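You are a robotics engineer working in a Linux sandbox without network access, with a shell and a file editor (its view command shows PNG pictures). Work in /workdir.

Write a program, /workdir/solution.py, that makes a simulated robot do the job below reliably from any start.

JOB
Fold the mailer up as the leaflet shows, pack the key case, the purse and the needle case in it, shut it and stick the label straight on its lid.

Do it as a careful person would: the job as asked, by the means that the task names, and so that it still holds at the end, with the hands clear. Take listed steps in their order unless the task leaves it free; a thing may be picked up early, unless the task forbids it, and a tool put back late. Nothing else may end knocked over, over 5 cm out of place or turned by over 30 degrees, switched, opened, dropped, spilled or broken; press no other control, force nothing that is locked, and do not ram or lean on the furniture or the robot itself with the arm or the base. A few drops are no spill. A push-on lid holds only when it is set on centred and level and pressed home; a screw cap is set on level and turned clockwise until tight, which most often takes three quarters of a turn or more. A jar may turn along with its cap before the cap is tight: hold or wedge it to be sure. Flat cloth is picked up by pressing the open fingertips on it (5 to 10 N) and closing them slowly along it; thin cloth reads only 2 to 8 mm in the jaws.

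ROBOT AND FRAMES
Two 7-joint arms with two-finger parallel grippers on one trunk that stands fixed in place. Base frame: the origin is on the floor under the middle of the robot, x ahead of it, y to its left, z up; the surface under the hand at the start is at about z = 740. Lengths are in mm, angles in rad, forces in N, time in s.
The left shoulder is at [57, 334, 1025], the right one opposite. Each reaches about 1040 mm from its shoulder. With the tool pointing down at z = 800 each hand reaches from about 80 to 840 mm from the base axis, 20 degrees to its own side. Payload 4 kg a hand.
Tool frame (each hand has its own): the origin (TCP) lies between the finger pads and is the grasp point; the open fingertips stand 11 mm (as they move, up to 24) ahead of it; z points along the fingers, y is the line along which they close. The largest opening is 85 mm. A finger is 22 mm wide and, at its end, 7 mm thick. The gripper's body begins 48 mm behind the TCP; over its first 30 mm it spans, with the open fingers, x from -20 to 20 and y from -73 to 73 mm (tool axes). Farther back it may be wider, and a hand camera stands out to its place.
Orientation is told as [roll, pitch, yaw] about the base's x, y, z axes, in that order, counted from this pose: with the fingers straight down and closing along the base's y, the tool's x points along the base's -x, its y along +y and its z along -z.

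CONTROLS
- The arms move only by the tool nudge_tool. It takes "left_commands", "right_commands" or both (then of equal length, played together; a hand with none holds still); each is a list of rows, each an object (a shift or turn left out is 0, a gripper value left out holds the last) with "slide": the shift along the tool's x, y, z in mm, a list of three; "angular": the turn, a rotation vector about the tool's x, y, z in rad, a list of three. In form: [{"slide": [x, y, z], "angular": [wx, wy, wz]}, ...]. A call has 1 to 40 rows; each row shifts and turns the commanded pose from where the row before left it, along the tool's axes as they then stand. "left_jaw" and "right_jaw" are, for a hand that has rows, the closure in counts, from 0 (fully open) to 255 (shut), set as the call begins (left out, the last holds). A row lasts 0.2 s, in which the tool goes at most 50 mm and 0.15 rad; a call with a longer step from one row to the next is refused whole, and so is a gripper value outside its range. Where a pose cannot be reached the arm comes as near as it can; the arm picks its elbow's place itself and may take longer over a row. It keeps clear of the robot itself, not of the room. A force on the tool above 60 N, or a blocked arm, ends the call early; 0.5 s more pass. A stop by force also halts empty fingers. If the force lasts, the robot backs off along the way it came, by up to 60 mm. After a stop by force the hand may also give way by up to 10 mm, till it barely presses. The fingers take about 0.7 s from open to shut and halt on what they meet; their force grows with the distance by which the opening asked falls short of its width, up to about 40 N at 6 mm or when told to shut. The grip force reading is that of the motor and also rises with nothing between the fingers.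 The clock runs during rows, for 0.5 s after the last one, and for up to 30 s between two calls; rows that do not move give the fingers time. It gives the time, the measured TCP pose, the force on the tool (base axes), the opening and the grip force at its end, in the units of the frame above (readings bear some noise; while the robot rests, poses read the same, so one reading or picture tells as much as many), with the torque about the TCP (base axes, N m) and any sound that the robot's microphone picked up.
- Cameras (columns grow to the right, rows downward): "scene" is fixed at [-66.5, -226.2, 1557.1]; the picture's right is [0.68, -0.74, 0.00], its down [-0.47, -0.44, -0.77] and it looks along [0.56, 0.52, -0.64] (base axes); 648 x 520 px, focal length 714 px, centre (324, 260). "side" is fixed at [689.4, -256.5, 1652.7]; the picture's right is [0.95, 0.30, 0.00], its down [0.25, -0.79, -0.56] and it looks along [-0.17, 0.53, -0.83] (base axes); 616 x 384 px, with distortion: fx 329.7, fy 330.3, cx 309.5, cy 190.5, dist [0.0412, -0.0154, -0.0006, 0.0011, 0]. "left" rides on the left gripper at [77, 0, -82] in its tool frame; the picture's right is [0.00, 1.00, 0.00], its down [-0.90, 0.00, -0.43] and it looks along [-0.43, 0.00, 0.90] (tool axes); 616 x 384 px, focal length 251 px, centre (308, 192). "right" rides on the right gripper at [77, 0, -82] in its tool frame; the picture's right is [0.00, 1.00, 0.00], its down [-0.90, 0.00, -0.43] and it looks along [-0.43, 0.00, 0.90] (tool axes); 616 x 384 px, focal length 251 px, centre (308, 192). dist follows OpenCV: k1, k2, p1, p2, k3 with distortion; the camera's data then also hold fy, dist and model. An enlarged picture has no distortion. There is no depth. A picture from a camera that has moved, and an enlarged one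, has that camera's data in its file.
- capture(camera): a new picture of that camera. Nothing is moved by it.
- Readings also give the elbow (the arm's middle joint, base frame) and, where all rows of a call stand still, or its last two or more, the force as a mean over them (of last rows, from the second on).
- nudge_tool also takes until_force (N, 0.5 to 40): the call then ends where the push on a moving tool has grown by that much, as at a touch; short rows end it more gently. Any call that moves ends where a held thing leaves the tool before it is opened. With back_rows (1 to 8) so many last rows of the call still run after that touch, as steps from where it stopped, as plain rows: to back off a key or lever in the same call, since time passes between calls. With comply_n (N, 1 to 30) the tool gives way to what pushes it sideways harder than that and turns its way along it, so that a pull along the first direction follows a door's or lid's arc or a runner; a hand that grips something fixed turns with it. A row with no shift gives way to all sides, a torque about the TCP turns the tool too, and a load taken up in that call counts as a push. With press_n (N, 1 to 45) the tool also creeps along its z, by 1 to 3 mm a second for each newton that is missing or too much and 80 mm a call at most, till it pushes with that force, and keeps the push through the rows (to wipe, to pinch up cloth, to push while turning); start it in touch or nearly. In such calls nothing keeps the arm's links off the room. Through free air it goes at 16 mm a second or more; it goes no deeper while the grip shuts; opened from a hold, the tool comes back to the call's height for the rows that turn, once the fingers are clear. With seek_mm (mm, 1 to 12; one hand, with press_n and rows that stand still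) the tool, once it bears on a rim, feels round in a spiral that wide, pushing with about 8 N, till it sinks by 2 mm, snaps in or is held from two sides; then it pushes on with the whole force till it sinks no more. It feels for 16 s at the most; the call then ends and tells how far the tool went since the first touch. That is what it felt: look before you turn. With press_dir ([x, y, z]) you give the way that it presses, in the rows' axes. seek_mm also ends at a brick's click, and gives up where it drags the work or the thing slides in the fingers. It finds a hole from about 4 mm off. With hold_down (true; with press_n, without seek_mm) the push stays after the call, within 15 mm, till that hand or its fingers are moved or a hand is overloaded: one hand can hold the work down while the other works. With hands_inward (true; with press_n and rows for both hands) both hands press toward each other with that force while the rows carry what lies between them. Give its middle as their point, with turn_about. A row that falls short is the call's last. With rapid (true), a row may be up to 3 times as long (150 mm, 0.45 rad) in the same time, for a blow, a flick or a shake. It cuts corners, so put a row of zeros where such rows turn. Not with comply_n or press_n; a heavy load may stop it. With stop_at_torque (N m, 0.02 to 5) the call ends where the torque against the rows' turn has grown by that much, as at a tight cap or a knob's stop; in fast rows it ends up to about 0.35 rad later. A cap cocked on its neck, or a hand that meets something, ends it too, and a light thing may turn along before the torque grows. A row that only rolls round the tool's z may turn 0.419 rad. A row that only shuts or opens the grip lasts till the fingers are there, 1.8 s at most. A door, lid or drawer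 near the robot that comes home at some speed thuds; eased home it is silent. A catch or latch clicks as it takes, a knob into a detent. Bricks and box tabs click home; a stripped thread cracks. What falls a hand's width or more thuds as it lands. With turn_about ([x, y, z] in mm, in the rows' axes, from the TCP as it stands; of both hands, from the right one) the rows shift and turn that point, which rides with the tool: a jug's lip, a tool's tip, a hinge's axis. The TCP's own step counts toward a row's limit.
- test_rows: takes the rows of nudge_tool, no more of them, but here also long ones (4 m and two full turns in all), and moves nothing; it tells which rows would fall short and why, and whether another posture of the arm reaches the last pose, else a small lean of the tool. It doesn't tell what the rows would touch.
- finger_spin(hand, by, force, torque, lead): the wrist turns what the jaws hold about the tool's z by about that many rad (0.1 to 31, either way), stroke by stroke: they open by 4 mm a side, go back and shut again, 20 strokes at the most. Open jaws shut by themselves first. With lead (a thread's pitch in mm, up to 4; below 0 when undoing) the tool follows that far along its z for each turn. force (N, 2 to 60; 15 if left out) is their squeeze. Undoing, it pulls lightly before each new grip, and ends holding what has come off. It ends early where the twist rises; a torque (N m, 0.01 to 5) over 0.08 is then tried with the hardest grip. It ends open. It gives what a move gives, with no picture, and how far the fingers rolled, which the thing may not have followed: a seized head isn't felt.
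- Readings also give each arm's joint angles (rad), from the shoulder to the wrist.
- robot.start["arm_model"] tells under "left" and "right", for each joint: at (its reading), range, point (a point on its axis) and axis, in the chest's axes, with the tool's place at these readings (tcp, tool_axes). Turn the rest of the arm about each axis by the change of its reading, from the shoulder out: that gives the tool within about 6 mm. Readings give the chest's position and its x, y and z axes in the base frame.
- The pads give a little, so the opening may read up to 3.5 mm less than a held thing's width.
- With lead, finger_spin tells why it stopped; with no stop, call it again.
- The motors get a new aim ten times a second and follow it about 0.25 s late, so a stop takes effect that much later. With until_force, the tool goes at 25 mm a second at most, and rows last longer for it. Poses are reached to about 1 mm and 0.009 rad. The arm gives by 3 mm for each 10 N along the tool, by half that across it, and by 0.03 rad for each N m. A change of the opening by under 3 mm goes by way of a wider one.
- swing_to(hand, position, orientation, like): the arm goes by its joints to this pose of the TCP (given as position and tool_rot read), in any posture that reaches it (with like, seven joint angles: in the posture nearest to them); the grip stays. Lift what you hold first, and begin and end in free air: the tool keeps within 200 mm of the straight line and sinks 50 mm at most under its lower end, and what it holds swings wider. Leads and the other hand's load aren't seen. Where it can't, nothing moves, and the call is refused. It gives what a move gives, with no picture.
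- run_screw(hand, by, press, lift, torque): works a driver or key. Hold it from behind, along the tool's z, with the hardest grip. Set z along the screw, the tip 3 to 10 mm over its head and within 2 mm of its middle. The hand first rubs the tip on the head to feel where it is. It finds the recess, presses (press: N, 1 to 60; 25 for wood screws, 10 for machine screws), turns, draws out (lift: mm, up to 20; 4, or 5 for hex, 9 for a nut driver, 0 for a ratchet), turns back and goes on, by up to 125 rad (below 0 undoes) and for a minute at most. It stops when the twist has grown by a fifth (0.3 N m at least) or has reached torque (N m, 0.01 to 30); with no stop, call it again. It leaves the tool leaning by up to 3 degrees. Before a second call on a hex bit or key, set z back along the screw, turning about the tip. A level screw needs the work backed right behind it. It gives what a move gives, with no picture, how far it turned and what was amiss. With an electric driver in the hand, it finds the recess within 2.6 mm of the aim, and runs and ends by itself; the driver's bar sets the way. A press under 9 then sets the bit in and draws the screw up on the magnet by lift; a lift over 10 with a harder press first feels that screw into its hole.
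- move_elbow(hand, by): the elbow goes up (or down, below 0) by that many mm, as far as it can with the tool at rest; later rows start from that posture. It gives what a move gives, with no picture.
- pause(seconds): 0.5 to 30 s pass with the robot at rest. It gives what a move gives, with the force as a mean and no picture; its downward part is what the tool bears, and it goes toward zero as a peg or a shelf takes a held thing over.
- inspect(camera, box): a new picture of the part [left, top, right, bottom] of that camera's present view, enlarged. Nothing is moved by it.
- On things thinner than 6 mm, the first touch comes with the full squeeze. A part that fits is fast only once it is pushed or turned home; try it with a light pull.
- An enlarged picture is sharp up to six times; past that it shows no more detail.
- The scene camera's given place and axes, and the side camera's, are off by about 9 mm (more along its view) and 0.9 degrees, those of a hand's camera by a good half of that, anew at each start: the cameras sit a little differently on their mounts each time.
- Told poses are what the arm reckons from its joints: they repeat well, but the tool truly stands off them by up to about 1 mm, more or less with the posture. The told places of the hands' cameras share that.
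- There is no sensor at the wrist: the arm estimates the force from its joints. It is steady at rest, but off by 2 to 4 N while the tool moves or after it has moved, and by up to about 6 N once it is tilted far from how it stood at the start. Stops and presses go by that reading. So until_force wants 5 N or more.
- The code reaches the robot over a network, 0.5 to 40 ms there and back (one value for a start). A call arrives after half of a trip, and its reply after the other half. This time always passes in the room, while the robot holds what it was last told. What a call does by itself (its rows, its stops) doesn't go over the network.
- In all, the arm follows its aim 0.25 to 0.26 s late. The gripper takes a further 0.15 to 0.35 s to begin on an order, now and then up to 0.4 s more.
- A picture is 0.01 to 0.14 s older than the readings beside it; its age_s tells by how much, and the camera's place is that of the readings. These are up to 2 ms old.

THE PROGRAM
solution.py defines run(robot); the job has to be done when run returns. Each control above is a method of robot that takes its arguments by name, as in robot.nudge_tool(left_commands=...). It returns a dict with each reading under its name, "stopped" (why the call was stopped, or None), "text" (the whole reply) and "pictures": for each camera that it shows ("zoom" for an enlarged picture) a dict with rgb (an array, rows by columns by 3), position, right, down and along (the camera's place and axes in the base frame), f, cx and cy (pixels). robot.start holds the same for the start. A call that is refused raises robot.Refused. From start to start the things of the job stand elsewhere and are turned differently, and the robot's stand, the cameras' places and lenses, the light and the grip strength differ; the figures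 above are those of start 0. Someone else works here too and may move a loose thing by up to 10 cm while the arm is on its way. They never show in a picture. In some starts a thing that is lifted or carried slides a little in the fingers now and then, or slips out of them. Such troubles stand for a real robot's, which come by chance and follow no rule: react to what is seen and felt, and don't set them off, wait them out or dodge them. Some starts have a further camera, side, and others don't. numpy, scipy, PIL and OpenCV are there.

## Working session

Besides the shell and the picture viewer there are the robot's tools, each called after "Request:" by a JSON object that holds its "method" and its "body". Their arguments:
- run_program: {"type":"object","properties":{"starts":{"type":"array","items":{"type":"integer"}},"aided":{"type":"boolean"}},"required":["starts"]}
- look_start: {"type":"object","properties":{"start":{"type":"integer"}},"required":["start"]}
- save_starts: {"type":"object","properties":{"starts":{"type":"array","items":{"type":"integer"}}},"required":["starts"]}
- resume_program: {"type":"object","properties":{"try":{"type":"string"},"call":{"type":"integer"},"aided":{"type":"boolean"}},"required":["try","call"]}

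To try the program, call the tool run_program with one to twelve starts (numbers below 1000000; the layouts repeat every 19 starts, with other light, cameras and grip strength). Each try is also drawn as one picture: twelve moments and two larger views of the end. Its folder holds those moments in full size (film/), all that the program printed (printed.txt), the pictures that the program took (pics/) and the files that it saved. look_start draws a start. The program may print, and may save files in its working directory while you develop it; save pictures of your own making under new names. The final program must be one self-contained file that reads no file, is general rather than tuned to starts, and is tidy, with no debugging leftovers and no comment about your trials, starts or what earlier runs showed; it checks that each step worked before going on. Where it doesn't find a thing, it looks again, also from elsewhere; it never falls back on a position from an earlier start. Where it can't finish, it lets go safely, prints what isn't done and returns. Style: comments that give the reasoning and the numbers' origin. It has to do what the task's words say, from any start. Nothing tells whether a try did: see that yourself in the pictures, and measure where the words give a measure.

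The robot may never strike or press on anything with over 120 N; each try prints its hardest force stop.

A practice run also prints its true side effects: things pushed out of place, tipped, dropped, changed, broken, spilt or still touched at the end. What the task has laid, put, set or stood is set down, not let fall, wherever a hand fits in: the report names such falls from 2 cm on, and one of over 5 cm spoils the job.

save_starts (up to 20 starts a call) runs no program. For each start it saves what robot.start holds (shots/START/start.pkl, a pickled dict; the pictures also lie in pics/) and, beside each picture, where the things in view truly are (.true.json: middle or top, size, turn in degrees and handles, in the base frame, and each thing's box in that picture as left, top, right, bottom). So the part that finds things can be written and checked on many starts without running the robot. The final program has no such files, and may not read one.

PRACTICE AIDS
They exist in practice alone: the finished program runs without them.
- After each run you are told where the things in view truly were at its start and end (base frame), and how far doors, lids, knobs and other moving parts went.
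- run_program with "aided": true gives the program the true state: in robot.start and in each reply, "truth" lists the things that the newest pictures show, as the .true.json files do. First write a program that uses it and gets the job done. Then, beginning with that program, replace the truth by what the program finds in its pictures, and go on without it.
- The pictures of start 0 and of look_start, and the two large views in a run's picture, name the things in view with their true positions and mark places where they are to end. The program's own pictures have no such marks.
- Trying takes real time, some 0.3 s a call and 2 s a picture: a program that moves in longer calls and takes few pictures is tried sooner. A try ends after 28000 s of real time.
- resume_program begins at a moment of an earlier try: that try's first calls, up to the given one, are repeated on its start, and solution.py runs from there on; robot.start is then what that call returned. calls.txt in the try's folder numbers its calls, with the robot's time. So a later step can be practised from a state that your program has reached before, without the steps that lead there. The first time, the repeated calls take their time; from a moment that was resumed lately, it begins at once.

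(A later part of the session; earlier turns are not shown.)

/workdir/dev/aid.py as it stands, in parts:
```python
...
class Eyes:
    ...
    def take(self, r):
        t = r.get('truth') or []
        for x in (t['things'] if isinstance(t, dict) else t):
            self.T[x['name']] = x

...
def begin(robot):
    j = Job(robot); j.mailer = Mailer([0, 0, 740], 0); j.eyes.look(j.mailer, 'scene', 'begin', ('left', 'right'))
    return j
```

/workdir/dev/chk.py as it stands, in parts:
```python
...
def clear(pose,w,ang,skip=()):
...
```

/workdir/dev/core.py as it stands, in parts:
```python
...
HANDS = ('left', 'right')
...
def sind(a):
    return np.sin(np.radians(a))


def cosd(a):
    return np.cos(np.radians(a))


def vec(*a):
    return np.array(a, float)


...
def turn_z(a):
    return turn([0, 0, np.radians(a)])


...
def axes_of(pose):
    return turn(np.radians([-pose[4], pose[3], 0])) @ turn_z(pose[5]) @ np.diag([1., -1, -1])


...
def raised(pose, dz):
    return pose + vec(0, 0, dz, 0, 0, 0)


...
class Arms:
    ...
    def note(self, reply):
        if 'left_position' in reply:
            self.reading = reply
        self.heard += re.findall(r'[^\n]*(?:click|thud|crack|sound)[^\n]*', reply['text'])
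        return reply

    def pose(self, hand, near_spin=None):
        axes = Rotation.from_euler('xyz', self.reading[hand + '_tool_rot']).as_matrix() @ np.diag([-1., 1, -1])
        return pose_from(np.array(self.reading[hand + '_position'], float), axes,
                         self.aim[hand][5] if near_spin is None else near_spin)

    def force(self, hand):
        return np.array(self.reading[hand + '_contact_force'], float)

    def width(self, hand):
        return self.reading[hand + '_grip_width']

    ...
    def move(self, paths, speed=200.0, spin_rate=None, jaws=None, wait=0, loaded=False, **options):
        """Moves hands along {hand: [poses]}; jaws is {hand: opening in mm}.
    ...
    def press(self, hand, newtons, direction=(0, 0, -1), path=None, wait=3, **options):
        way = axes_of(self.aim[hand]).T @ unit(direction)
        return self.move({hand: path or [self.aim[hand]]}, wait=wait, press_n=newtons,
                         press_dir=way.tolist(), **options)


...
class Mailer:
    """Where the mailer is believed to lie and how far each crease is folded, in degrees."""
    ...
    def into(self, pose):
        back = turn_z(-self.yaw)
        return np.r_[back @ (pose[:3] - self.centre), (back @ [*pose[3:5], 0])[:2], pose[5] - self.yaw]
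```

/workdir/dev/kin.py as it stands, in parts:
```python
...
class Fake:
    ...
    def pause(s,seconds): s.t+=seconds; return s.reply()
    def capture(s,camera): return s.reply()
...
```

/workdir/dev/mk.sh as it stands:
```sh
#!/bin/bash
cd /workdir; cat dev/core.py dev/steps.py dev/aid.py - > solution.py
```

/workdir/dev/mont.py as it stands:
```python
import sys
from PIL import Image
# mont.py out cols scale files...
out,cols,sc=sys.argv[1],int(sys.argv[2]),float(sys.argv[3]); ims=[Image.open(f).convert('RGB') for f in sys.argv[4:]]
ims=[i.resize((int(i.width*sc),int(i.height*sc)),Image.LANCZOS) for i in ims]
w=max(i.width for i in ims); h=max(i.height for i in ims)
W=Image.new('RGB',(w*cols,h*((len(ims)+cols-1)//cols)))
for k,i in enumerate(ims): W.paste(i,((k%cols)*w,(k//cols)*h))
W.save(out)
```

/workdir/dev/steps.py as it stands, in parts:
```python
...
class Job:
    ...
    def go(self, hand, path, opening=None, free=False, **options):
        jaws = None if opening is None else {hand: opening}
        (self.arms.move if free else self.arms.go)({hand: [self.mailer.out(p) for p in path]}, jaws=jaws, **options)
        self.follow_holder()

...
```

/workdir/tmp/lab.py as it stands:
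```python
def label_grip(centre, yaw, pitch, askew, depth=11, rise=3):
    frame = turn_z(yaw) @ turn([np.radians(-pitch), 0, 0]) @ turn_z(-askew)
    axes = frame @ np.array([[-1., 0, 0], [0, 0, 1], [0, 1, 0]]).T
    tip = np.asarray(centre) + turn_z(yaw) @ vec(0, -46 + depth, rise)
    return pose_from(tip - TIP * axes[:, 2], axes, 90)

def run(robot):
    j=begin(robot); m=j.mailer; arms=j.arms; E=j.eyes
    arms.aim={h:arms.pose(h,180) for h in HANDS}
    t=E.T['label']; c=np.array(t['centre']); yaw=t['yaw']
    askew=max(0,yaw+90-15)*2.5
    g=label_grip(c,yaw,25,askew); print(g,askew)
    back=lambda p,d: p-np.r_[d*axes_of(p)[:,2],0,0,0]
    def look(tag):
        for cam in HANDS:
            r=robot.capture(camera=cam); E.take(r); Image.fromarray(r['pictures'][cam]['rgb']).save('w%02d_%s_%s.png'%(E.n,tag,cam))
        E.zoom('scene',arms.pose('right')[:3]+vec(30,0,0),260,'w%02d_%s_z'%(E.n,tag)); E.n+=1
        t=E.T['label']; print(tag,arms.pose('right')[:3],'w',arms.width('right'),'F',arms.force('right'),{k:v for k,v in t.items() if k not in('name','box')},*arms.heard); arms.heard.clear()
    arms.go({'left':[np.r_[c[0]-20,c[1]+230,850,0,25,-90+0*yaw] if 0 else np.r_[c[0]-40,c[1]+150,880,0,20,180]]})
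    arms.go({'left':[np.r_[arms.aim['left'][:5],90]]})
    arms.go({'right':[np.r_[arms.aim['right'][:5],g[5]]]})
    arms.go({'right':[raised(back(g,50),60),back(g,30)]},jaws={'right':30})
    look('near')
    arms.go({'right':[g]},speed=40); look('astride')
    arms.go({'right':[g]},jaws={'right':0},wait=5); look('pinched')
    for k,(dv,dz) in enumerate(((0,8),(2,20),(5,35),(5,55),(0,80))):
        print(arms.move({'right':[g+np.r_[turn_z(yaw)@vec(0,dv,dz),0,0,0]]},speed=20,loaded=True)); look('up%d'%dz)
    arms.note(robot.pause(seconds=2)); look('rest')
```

View /workdir/tmp/m.png

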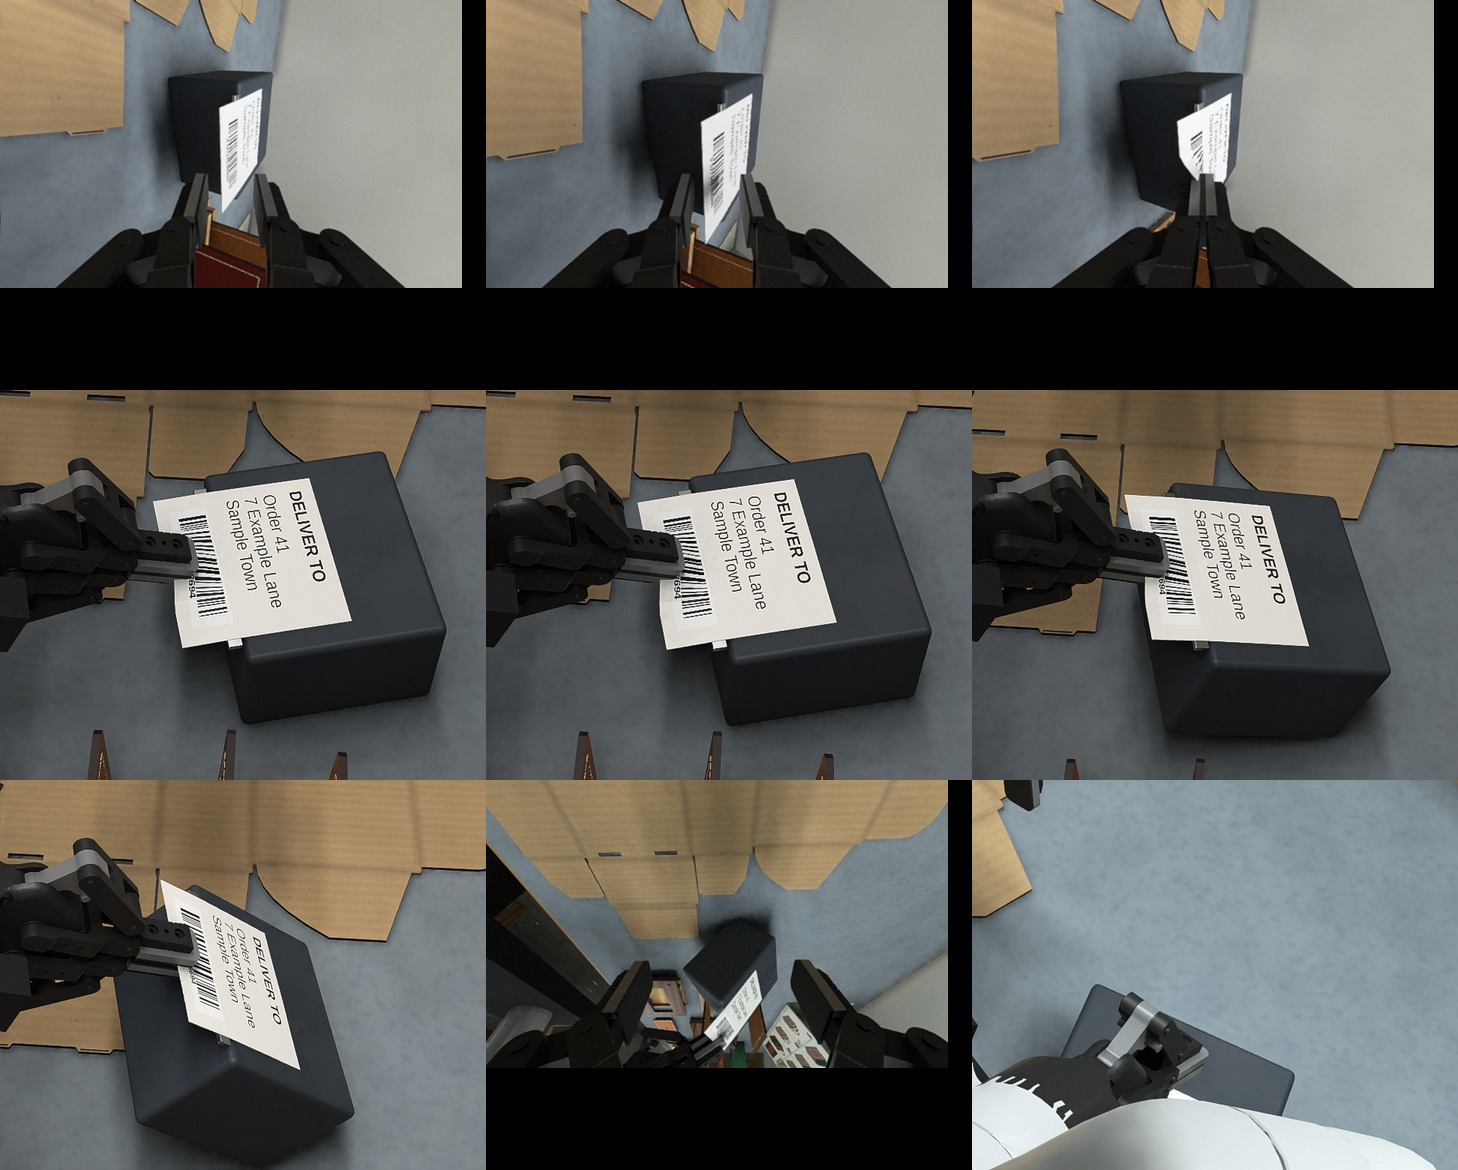

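```bash
cd /workdir && python - <<'EOF'
s=open('tmp/lab.py').read()
s=s.replace("g=label_grip(c,yaw,25,askew)","g=label_grip(c,yaw,12,askew,12,2)")
s=s.replace("((0,8),(2,20),(5,35),(5,55),(0,80))","((-8,0),(-20,0),(-45,0),(-75,0),(-100,0))").replace("look('up%d'%dz)","look('out%d'%-dv)\n        if np.linalg.norm(arms.force('right'))>14: return")
open('tmp/lab.py','w').write(s)
EOF
dev/mk.sh < tmp/lab.py
```

```text
(no output)
```

Request:
{"method": "run_program", "body": {"starts": [12], "aided": true}}

```text
start 12: the program ran to its end; ended at 18 s after 23 calls; force stops 0; side effects: or label is still touched; picture: runs/051_start12/film.png
truly, at the start (base frame, mm): mailer middle [516.0, 251.0, 741.0], turned -89.0 degrees; key case middle [454.0, 633.0, 748.0], turned 70.0 degrees; mailer inside top [520.0, 251.0, 743.0], turned -89.0 degrees; purse middle [682.0, 603.0, 749.0], turned 159.0 degrees; needle case middle [645.0, 478.0, 748.0], turned 106.0 degrees; label middle [651.0, 0.0, 815.0], turned -75.0 degrees; mailer right front ear middle [425.0, 126.0, 741.0], turned to -0.0 degrees (shut 90.0, open 0.0); mailer left inner wall middle [511.0, 459.0, 741.0], turned to 0.0 degrees (shut 90.0, open 0.0); mailer right wall top middle [521.0, 80.0, 741.0], turned to 0.0 degrees (shut 90.0, open 0.0); mailer right inner wall middle [521.0, 43.0, 741.0], turned to 0.0 degrees (shut 90.0, open 0.0); mailer right outer wall middle [520.0, 118.0, 741.0], turned to 0.0 degrees (shut 90.0, open 0.0); mailer left wall top middle [512.0, 421.0, 741.0], turned to 0.0 degrees (shut 90.0, open 0.0); mailer front wall middle [421.0, 248.0, 741.0], turned to 0.0 degrees (shut 90.0, open 0.0); mailer left outer wall middle [513.0, 384.0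, 741.0], turned to 0.0 degrees (shut 90.0, open 0.0); mailer left front ear middle [419.0, 371.0, 741.0], turned to -0.0 degrees (shut 90.0, open 0.0); mailer left back ear middle [608.0, 375.0, 741.0], turned to 0.0 degrees (shut 90.0, open 0.0)
truly, at the end (base frame, mm): mailer middle [516.0, 251.0, 741.0], turned -89.0 degrees; key case middle [454.0, 633.0, 748.0], turned 70.0 degrees; mailer inside top [520.0, 251.0, 743.0], turned -89.0 degrees; purse middle [682.0, 603.0, 749.0], turned 159.0 degrees; needle case middle [645.0, 478.0, 748.0], turned 106.0 degrees; label middle [650.0, 0.0, 818.0], turned -75.0 degrees; label feeder middle [686.0, 9.0, 778.0], turned -75.0 degrees; mailer right inner wall middle [521.0, 43.0, 741.0], turned to 0.0 degrees (shut 90.0, open 0.0); mailer right wall top middle [521.0, 80.0, 741.0], turned to 0.0 degrees (shut 90.0, open 0.0); leather gusset middle [643.0, -153.0, 805.0], turned -90.0 degrees; mailer right back ear middle [614.0, 130.0, 741.0], turned to 0.0 degrees (shut 90.0, open 0.0); mailer right outer wall middle [520.0, 118.0, 741.0], turned to 0.0 degrees (shut 90.0, open 0.0); mailer back wall middle [612.0, 253.0, 741.0], turned to -0.0 degrees (shut 90.0, open 0.0); mailer right lid wing middle [710.0, 143.0, 741.0], turned to 0.0 degrees (shut 90.0, open 0.0); pocket wall middle [584.0, -205.0, 805.0], turned -90.0 degrees; wall stand middle [640.0, -205.0, 754.0], turned -90.0 degrees
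truly, parts that move: mailer right front ear turns from 90 (shut) to 0 (open) degrees: -0 at the start, -0 to -0 on the way, -0 at the end; mailer left inner wall turns from 90 (shut) to 0 (open) degrees: 0 at the start, 0 to 0 on the way, 0 at the end; mailer right wall top turns from 90 (shut) to 0 (open) degrees: 0 at the start, 0 to 0 on the way, 0 at the end; mailer right inner wall turns from 90 (shut) to 0 (open) degrees: 0 at the start, 0 to 0 on the way, 0 at the end; mailer right outer wall turns from 90 (shut) to 0 (open) degrees: 0 at the start, 0 to 0 on the way, 0 at the end; mailer left wall top turns from 90 (shut) to 0 (open) degrees: 0 at the start, 0 to 0 on the way, 0 at the end; mailer front wall turns from 90 (shut) to 0 (open) degrees: 0 at the start, 0 to 0 on the way, 0 at the end; mailer left outer wall turns from 90 (shut) to 0 (open) degrees: 0 at the start, 0 to 0 on the way, 0 at the end
begin       t0 c[516 251] y-89 p [-331  -32  241] F [0 0 0] 
[618.2  -8.8 817.  -75.3 -20.2 105. ] 0.0
near [589.5 -16.9 823.6] w 29.9 F [-1.2  0.7 -2.5] {'centre': [651.0, 0.0, 815.0], 'size': [92.0, 92.0, 0.0], 'yaw': -75.0, 'tilt': 0, 'foot_top_z': [814.0, 816.0]}
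astride [618.3  -9.8 817.6] w 29.9 F [-1.1  0.9 -3.6] {'centre': [651.0, 0.0, 815.0], 'size': [92.0, 92.0, 0.0], 'yaw': -75.0, 'tilt': 0, 'foot_top_z': [814.0, 816.0]}
pinched [618.3  -9.7 819.1] w 0.3 F [-0.9  0.4 -0.2] {'centre': [651.0, 0.0, 818.0], 'size': [92.0, 92.0, 0.0], 'yaw': -75.0, 'tilt': 0, 'foot_top_z': [814.0, 822.0]}
None
out8 [618.1  -9.7 818.8] w 0.3 F [14.9  3.1 -0.3] {'centre': [650.0, 0.0, 818.0], 'size': [92.0, 92.0, 0.0], 'yaw': -75.0, 'tilt': 0, 'foot_top_z': [814.0, 821.0]}
```

```bash
cd /workdir && python dev/mont.py tmp/m.png 2 1.2 runs/050_start12/w*pinched_right.png runs/050_start12/w*up20_right.png runs/050_start12/w*up55_right.png runs/050_start12/w*rest_right.png runs/050_start18/w*up80_z.png runs/050_start18/w*up80_right.png
```

```text
(no output)
```

View /workdir/tmp/m.png

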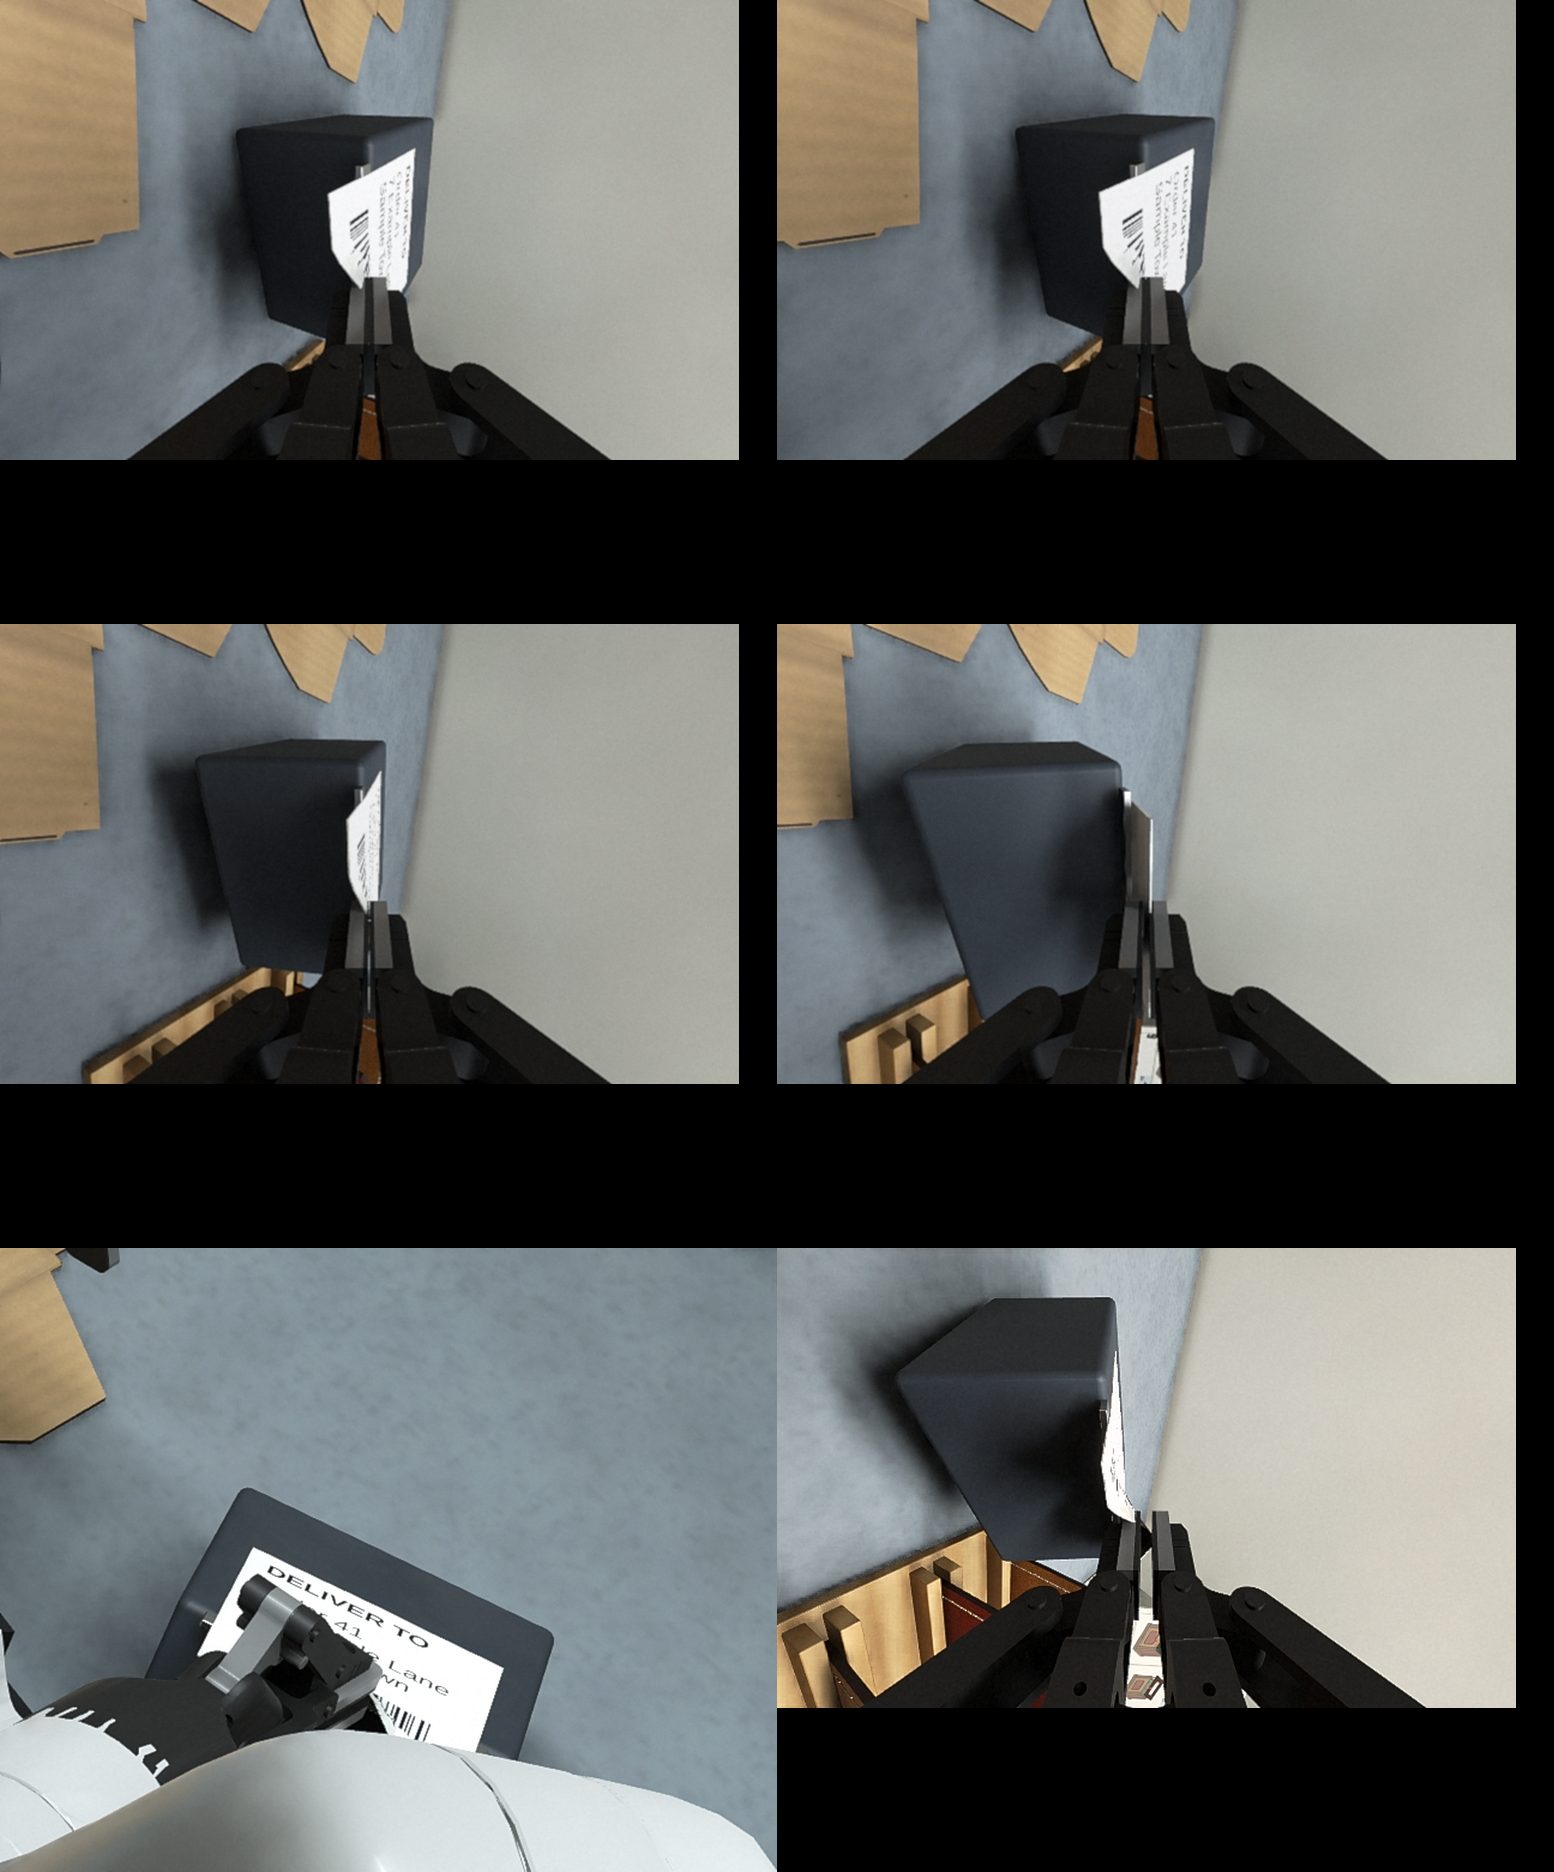

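```bash
cd /workdir && python - <<'EOF'
s=open('tmp/lab.py').read()
a=s.index("    for k,(dv,dz)")
s=s[:a]+'''    top=80 if yaw>-80 else 40
    def at(pitch,v,z):
        p=label_grip(c,yaw,pitch,askew); p[:3]=c+turn_z(yaw)@vec(0,v,z); return p
    for th in (40,65,90):
        arms.move({'right':[at(min(th,top),-22-12*cosd(th),12*sind(th))]},speed=20,spin_rate=20,loaded=True); look('th%d'%th)
    for s in (6,12,20,30,45,60,72):
        print(arms.move({'right':[at(top,-22+s,12+s)]},speed=15,loaded=True,until_force=12)); look('s%d'%s)
        if np.linalg.norm(arms.force('right'))>16: return
    arms.move({'right':[at(top,40,110)]},speed=30); look('off')
    arms.move({'right':[at(20,0,110)]},speed=50); arms.note(robot.pause(seconds=2)); look('rest')
'''
open('tmp/lab.py','w').write(s)
EOF
dev/mk.sh < tmp/lab.py
```

```text
(no output)
```

Request:
{"method": "run_program", "body": {"starts": [12,14], "aided": true}}

```text
start 12: the program ran to its end; ended at 48 s after 68 calls; force stops 0; side effects: none; picture: runs/052_start12/film.png
truly, at the start (base frame, mm): mailer middle [516.0, 251.0, 741.0], turned -89.0 degrees; key case middle [454.0, 633.0, 748.0], turned 70.0 degrees; mailer inside top [520.0, 251.0, 743.0], turned -89.0 degrees; purse middle [682.0, 603.0, 749.0], turned 159.0 degrees; needle case middle [645.0, 478.0, 748.0], turned 106.0 degrees; label middle [651.0, 0.0, 815.0], turned -75.0 degrees; mailer right front ear middle [425.0, 126.0, 741.0], turned to -0.0 degrees (shut 90.0, open 0.0); mailer left inner wall middle [511.0, 459.0, 741.0], turned to 0.0 degrees (shut 90.0, open 0.0); mailer right wall top middle [521.0, 80.0, 741.0], turned to 0.0 degrees (shut 90.0, open 0.0); mailer right inner wall middle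 [521.0, 43.0, 741.0], turned to 0.0 degrees (shut 90.0, open 0.0); mailer right outer wall middle [520.0, 118.0, 741.0], turned to 0.0 degrees (shut 90.0, open 0.0); mailer left wall top middle [512.0, 421.0, 741.0], turned to 0.0 degrees (shut 90.0, open 0.0); mailer front wall middle [421.0, 248.0, 741.0], turned to 0.0 degrees (shut 90.0, open 0.0); mailer left outer wall middle [513.0, 384.0, 741.0], turned to 0.0 degrees (shut 90.0, open 0.0); mailer left front ear middle [419.0, 371.0, 741.0], turned to -0.0 degrees (shut 90.0, open 0.0); mailer left back ear middle [608.0, 375.0, 741.0], turned to 0.0 degrees (shut 90.0, open 0.0)
truly, at the end (base frame, mm): mailer middle [515.0, 253.0, 742.0], turned -89.0 degrees; key case middle [454.0, 633.0, 748.0], turned 70.0 degrees; mailer inside top [519.0, 253.0, 743.0], turned -89.0 degrees; purse middle [682.0, 603.0, 749.0], turned 159.0 degrees; needle case middle [645.0, 478.0, 748.0], turned 106.0 degrees; label middle [561.0, -28.0, 817.0], turned -59.0 degrees; label feeder middle [592.0, -8.0, 779.0], turned -59.0 degrees; mailer right back ear middle [611.0, 132.0, 742.0], turned to 0.0 degrees (shut 90.0, open 0.0); mailer back wall middle [611.0, 254.0, 742.0], turned to 0.3 degrees (shut 90.0, open 0.0); mailer right lid wing middle [707.0, 142.0, 742.0], turned to 0.0 degrees (shut 90.0, open 0.0); mailer right outer wall middle [516.0, 120.0, 742.0], turned to -0.0 degrees (shut 90.0, open 0.0); leather gusset middle [643.0, -153.0, 805.0], turned -90.0 degrees; mailer right wall top middle [516.0, 82.0, 742.0], turned to -0.2 degrees (shut 90.0, open 0.0); mailer lid middle [705.0, 255.0, 742.0], turned to 0.2 degrees (shut 90.0, open 0.0); mailer right inner wall middle [517.0, 45.0, 742.0], turned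 to 0.0 degrees (shut 90.0, open 0.0); pocket wall middle [584.0, -205.0, 805.0], turned -90.0 degrees
truly, parts that move: mailer right front ear turns from 90 (shut) to 0 (open) degrees: -0 at the start, -0 to -0 on the way, -0 at the end; mailer left inner wall turns from 90 (shut) to 0 (open) degrees: 0 at the start, 0 to 0 on the way, 0 at the end; mailer right wall top turns from 90 (shut) to 0 (open) degrees: 0 at the start, -0.2 to 0 on the way, -0.2 at the end; mailer right inner wall turns from 90 (shut) to 0 (open) degrees: 0 at the start, 0 to 0 on the way, 0 at the end; mailer right outer wall turns from 90 (shut) to 0 (open) degrees: 0 at the start, 0 to 0 on the way, -0 at the end; mailer left wall top turns from 90 (shut) to 0 (open) degrees: 0 at the start, 0 to 0 on the way, 0 at the end; mailer front wall turns from 90 (shut) to 0 (open) degrees: 0 at the start, 0 to 0 on the way, 0 at the end; mailer left outer wall turns from 90 (shut) to 0 (open) degrees: 0 at the start, 0 to 0 on the way, 0 at the end
5.0, 'tilt': 0, 'foot_top_z': [814.0, 816.0]}
astride [618.3  -9.6 816.7] w 29.9 F [-1.1  0.7 -3.4] {'centre': [651.0, 0.0, 815.0], 'size': [92.0, 92.0, 0.0], 'yaw': -75.0, 'tilt': 0, 'foot_top_z': [814.0, 816.0]}
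pinched [618.2  -9.6 819.1] w 0.3 F [-1.2  0.5 -0.1] {'centre': [651.0, 0.0, 818.0], 'size': [92.0, 92.0, 0.0], 'yaw': -75.0, 'tilt': 0, 'foot_top_z': [814.0, 822.0]}
th40 [621.7  -8.6 827.3] w 0.3 F [-3.1 -3.4  7. ] {'centre': [651.0, 0.0, 825.0], 'size': [92.0, 92.0, 0.0], 'yaw': -75.0, 'tilt': 0, 'foot_top_z': [814.0, 835.0]}
th65 [627.6  -7.3 832.4] w 0.3 F [-0.1 -2.6  8.3] {'centre': [651.0, 0.0, 829.0], 'size': [92.0, 92.0, 0.0], 'yaw': -75.0, 'tilt': 0, 'foot_top_z': [814.0, 843.0]}
th90 [632.4  -6.1 834.3] w 0.3 F [-0.3 -3.4 10.7] {'centre': [651.0, 0.0, 830.0], 'size': [92.0, 92.0, 0.0], 'yaw': -75.0, 'tilt': 0, 'foot_top_z': [814.0, 846.0]}
None
s6 [633.3  -5.8 834.5] w 0.3 F [-5.5 -4.1  5.9] {'centre': [651.0, 0.0, 830.0], 'size': [92.0, 92.0, 0.0], 'yaw': -75.0, 'tilt': 0, 'foot_top_z': [814.0, 846.0]}
None
s12 [634.1  -5.5 834.5] w 0.7 F [-9.6 -4.8  0.3] {'centre': [651.0, 0.0, 830.0], 'size': [92.0, 92.0, 0.0], 'yaw': -75.0, 'tilt': 0, 'foot_top_z': [814.0, 846.0]}
None
s20 [640.4  -3.9 840.1] w 1.7 F [-10.1  -6.   -1.4] {'centre': [654.0, 1.0, 835.0], 'size': [92.0, 92.0, 0.0], 'yaw': -75.0, 'tilt': 3, 'foot_top_z': [817.0, 852.0]}
None
s30 [650.9  -1.5 852. ] w 1.7 F [-10.2  -6.    0.9] {'centre': [664.0, 4.0, 843.0], 'size': [92.0, 92.0, 0.0], 'yaw': -75.0, 'tilt': 10, 'foot_top_z': [822.0, 864.0]}
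None
s45 [668.9   3.2 869.9] w 0.7 F [-8.1 -5.   2.7] {'centre': [684.0, 9.0, 855.0], 'size': [92.0, 92.0, 0.0], 'yaw': -75.0, 'tilt': 21, 'foot_top_z': [828.0, 882.0]}
None
s60 [686.4   8.1 880.2] w 0.3 F [-2.4 -3.2 -4. ] {'centre': [701.0, 13.0, 861.0], 'size': [92.0, 92.0, 0.0], 'yaw': -75.0, 'tilt': 31, 'foot_top_z': [830.0, 892.0]}
None
s72 [699.4  11.5 885.8] w 0.3 F [  0.8  -3.  -11. ] {'centre': [713.0, 17.0, 864.0], 'size': [92.0, 92.0, 0.0], 'yaw': -75.0, 'tilt': 37, 'foot_top_z': [830.0, 898.0]}
   STOP stopped in row 5 (right hand): the arm was blocked; the commanded pose is now the measured one []
off [683.9   7.4 879.3] w 0.3 F [ 0.1 -1.5 -8.7] {'centre': [698.0, 13.0, 861.0], 'size': [92.0, 92.0, 0.0], 'yaw': -75.0, 'tilt': 29, 'foot_top_z': [830.0, 891.0]}
rest [651.2   0.4 925.7] w 0.0 F [-0.7  0.1 -2.3] {'centre': [561.0, -28.0, 817.0], 'size': [92.0, 92.0, 0.0], 'yaw': -59.0, 'tilt': 2, 'foot_top_z': [815.0, 819.0]}

start 14: the program ran to its end; ended at 28 s after 35 calls; force stops 0; side effects: or label is still touched; picture: runs/052_start14/film.png
truly, at the start (base frame, mm): mailer middle [477.0, 252.0, 741.0], turned -118.0 degrees; key case middle [366.0, 452.0, 748.0], turned 36.0 degrees; mailer inside top [481.0, 250.0, 743.0], turned -118.0 degrees; purse middle [617.0, 588.0, 749.0], turned -35.0 degrees; needle case middle [513.0, 540.0, 748.0], turned -33.0 degrees; label middle [602.0, -50.0, 815.0], turned -90.0 degrees; mailer right inner wall middle [380.0, 68.0, 741.0], turned to 0.0 degrees (shut 90.0, open 0.0); mailer right wall top middle [398.0, 101.0, 741.0], turned to 0.0 degrees (shut 90.0, open 0.0); mailer right outer wall middle [415.0, 134.0, 741.0], turned to 0.0 degrees (shut 90.0, open 0.0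); mailer right front ear middle [336.0, 188.0, 741.0], turned to -0.0 degrees (shut 90.0, open 0.0); mailer right back ear middle [504.0, 100.0, 741.0], turned to 0.0 degrees (shut 90.0, open 0.0); mailer right lid wing middle [594.0, 64.0, 741.0], turned to 0.0 degrees (shut 90.0, open 0.0); mailer front wall middle [392.0, 297.0, 741.0], turned to 0.0 degrees (shut 90.0, open 0.0); mailer back wall middle [562.0, 208.0, 741.0], turned to -0.0 degrees (shut 90.0, open 0.0); mailer left front ear middle [450.0, 405.0, 741.0], turned to -0.0 degrees (shut 90.0, open 0.0); mailer left inner wall middle [574.0, 437.0, 741.0], turned to 0.0 degrees (shut 90.0, open 0.0)
truly, at the end (base frame, mm): mailer middle [477.0, 252.0, 741.0], turned -118.0 degrees; key case middle [366.0, 452.0, 748.0], turned 36.0 degrees; mailer inside top [481.0, 250.0, 743.0], turned -118.0 degrees; purse middle [617.0, 588.0, 749.0], turned -35.0 degrees; needle case middle [513.0, 540.0, 748.0], turned -33.0 degrees; label middle [602.0, -50.0, 826.0], turned -90.0 degrees; label feeder middle [639.0, -50.0, 777.0], turned -90.0 degrees; mailer right lid wing middle [594.0, 64.0, 741.0], turned to 0.0 degrees (shut 90.0, open 0.0); leather gusset middle [593.0, -203.0, 805.0], turned -90.0 degrees; mailer right back ear middle [504.0, 100.0, 741.0], turned to 0.0 degrees (shut 90.0, open 0.0); mailer back wall middle [562.0, 208.0, 741.0], turned to -0.0 degrees (shut 90.0, open 0.0); mailer lid middle [646.0, 164.0, 741.0], turned to -0.0 degrees (shut 90.0, open 0.0); pocket wall middle [534.0, -255.0, 805.0], turned -90.0 degrees; mailer right outer wall middle [415.0, 134.0, 741.0], turned to 0.0 degrees (shut 90.0, open 0.0); plain wall middle [645.0, -255.0, 805.0], turned -90.0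 degrees; wall stand middle [590.0, -255.0, 754.0], turned -90.0 degrees
truly, parts that move: mailer right inner wall turns from 90 (shut) to 0 (open) degrees: 0 at the start, 0 to 0 on the way, 0 at the end; mailer right wall top turns from 90 (shut) to 0 (open) degrees: 0 at the start, 0 to 0 on the way, 0 at the end; mailer right outer wall turns from 90 (shut) to 0 (open) degrees: 0 at the start, 0 to 0 on the way, 0 at the end; mailer right front ear turns from 90 (shut) to 0 (open) degrees: -0 at the start, -0 to -0 on the way, -0 at the end; mailer right back ear turns from 90 (shut) to 0 (open) degrees: 0 at the start, 0 to 0 on the way, 0 at the end; mailer right lid wing turns from 90 (shut) to 0 (open) degrees: 0 at the start, 0 to 0 on the way, 0 at the end; mailer front wall turns from 90 (shut) to 0 (open) degrees: 0 at the start, 0 to 0 on the way, 0 at the end; mailer back wall turns from 90 (shut) to 0 (open) degrees: -0 at the start, -0 to -0 on the way, -0 at the end
begin       t0 c[477 252] y-118 p [-315 -194  220] F [0 0 0] 
[568. -50. 817. -78.  -0.  90.] 0.0
near [537.9 -50.1 823.3] w 29.6 F [ 0.4 -2.  -1.6] {'centre': [602.0, -50.0, 815.0], 'size': [92.0, 92.0, 0.0], 'yaw': -90.0, 'tilt': 0, 'foot_top_z': [814.0, 816.0]}
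astride [567.8 -51.  816.7] w 29.6 F [-0.4 -2.8 -1.5] {'centre': [602.0, -50.0, 815.0], 'size': [92.0, 92.0, 0.0], 'yaw': -90.0, 'tilt': 0, 'foot_top_z': [814.0, 816.0]}
pinched [568.  -50.7 820.1] w 0.4 F [ 0.8 -3.   3.6] {'centre': [602.0, -50.0, 818.0], 'size': [92.0, 92.0, 0.0], 'yaw': -90.0, 'tilt': 0, 'foot_top_z': [814.0, 822.0]}
th40 [571.7 -50.6 827.8] w 0.7 F [-5.6 -4.6 11. ] {'centre': [602.0, -50.0, 824.0], 'size': [92.0, 92.0, 0.0], 'yaw': -90.0, 'tilt': 0, 'foot_top_z': [814.0, 835.0]}
th65 [572.3 -50.9 828.2] w 0.4 F [-9.8 -7.3  9.3] {'centre': [602.0, -50.0, 825.0], 'size': [92.0, 92.0, 0.0], 'yaw': -90.0, 'tilt': 0, 'foot_top_z': [814.0, 835.0]}
th90 [572.6 -50.7 828.7] w 0.4 F [-18.4  -9.6  12.2] {'centre': [602.0, -50.0, 825.0], 'size': [92.0, 92.0, 0.0], 'yaw': -90.0, 'tilt': 0, 'foot_top_z': [814.0, 836.0]}
None
s6 [573.4 -50.9 829.5] w 0.7 F [-23.9  -8.5   8.2] {'centre': [602.0, -50.0, 826.0], 'size': [92.0, 92.0, 0.0], 'yaw': -90.0, 'tilt': 0, 'foot_top_z': [814.0, 837.0]}
```

```bash
cd /workdir && R=runs/052_start12; python dev/mont.py tmp/m.png 3 0.75 $R/w*th40_right.png $R/w*th90_right.png $R/w*s12_right.png $R/w*th40_z.png $R/w*th90_z.png $R/w*s30_z.png $R/w*th90_left.png $R/w*s30_left.png $R/w*s72_left.png; grep -n "text\|sound" runs/052_start12/printed.txt | head
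```

```text
(no output)
```

View /workdir/tmp/m.png

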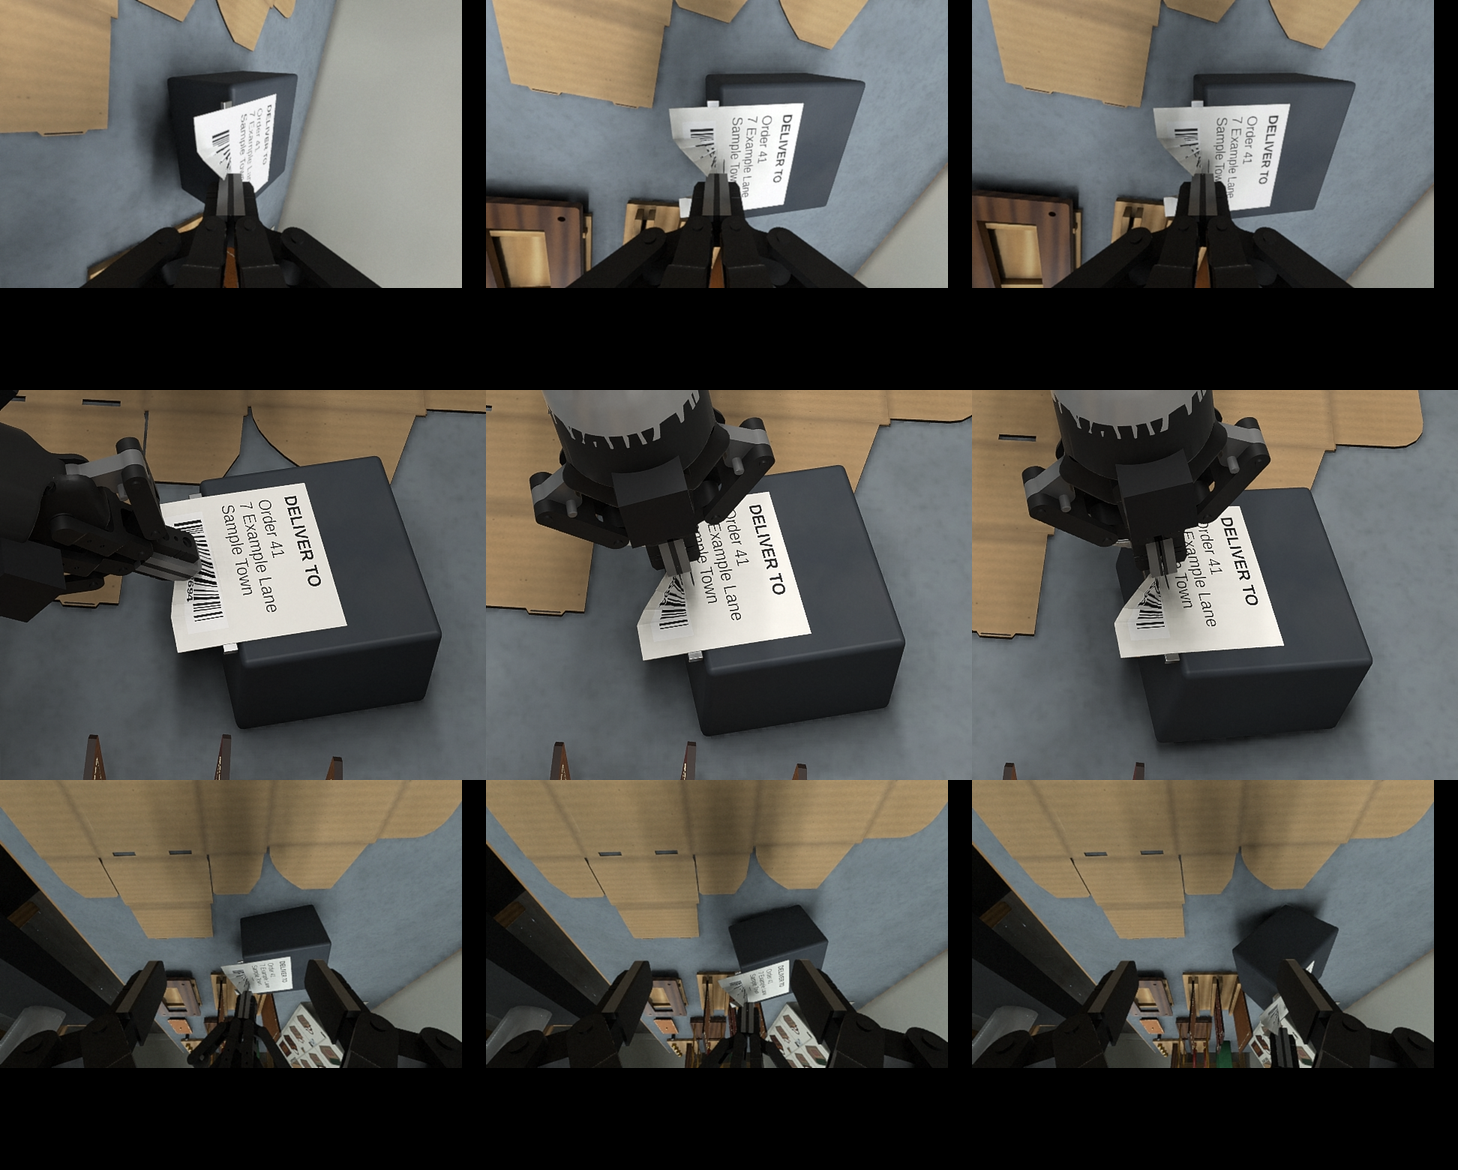

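```bash
cd /workdir && python - <<'EOF'
s=open('tmp/lab.py').read()
s=s[:s.index('def run')]+'''def run(robot):
    j=begin(robot); m=j.mailer; arms=j.arms; E=j.eyes
    arms.aim={h:arms.pose(h,180) for h in HANDS}
    t=E.T['label']; c=np.array(t['centre']); yaw=t['yaw']; F=Mailer(c,yaw)
    def at(pitch,out=0,u=0):
        p=label_grip(c,yaw,pitch,0); p[:3]=c+turn_z(yaw)@vec(u,-15.3-(18.7+out)*cosd(pitch),(18.7+out)*sind(pitch)); return p
    def look(tag):
        r=robot.capture(camera='right'); E.take(r); Image.fromarray(r['pictures']['right']['rgb']).save('w%02d_%s.png'%(E.n,tag)); E.n+=1
        t=E.T['label']; print(tag,F.into(arms.pose('right'))[:3],'w',arms.width('right'),'F',turn_z(-yaw)@(arms.force('right')-idle),F.into(np.r_[t['centre'],0,0,0])[:3].round(),t['tilt'],*arms.heard); arms.heard.clear()
    hold=F.out(vec(-10,52,0,-15,25,180))
    arms.go({'left':[np.r_[arms.aim['left'][:5],hold[5]]]})
    arms.go({'left':[raised(hold,100),raised(hold,5)]},jaws={'left':0})
    arms.press('left',45,hold_down=True)
    g=at(8)
    arms.go({'right':[np.r_[arms.aim['right'][:5],g[5]]]})
    arms.go({'right':[raised(at(8,50),60),at(8,30)]},jaws={'right':24})
    arms.go({'right':[g]},speed=40); idle=arms.force('right')
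    arms.go({'right':[g]},jaws={'right':0},wait=5); look('pinched')
    for pitch in (8,35,65):
        arms.move({'right':[at(p) for p in np.linspace(max(8,pitch-30),pitch,4)]},speed=20,spin_rate=20,loaded=True); idle=arms.force('right')
        for out in (3,7,11,15,19):
            arms.move({'right':[at(pitch,out)]},speed=15,loaded=True,wait=3); look('p%d_%d'%(pitch,out))
            moved=(arms.pose('right')[:3]-at(pitch)[:3])@-axes_of(at(pitch))[:,2]
            if np.linalg.norm(arms.force('right')-idle)>30: break
        else:
            if np.linalg.norm(arms.force('right')-idle)<8:
                arms.move({'right':[at(pitch,50)]},speed=15,loaded=True,wait=3); look('free'); return
        arms.move({'right':[at(pitch)]},speed=20,loaded=True)
'''
open('tmp/lab.py','w').write(s)
EOF
dev/mk.sh < tmp/lab.py
```

```text
(no output)
```

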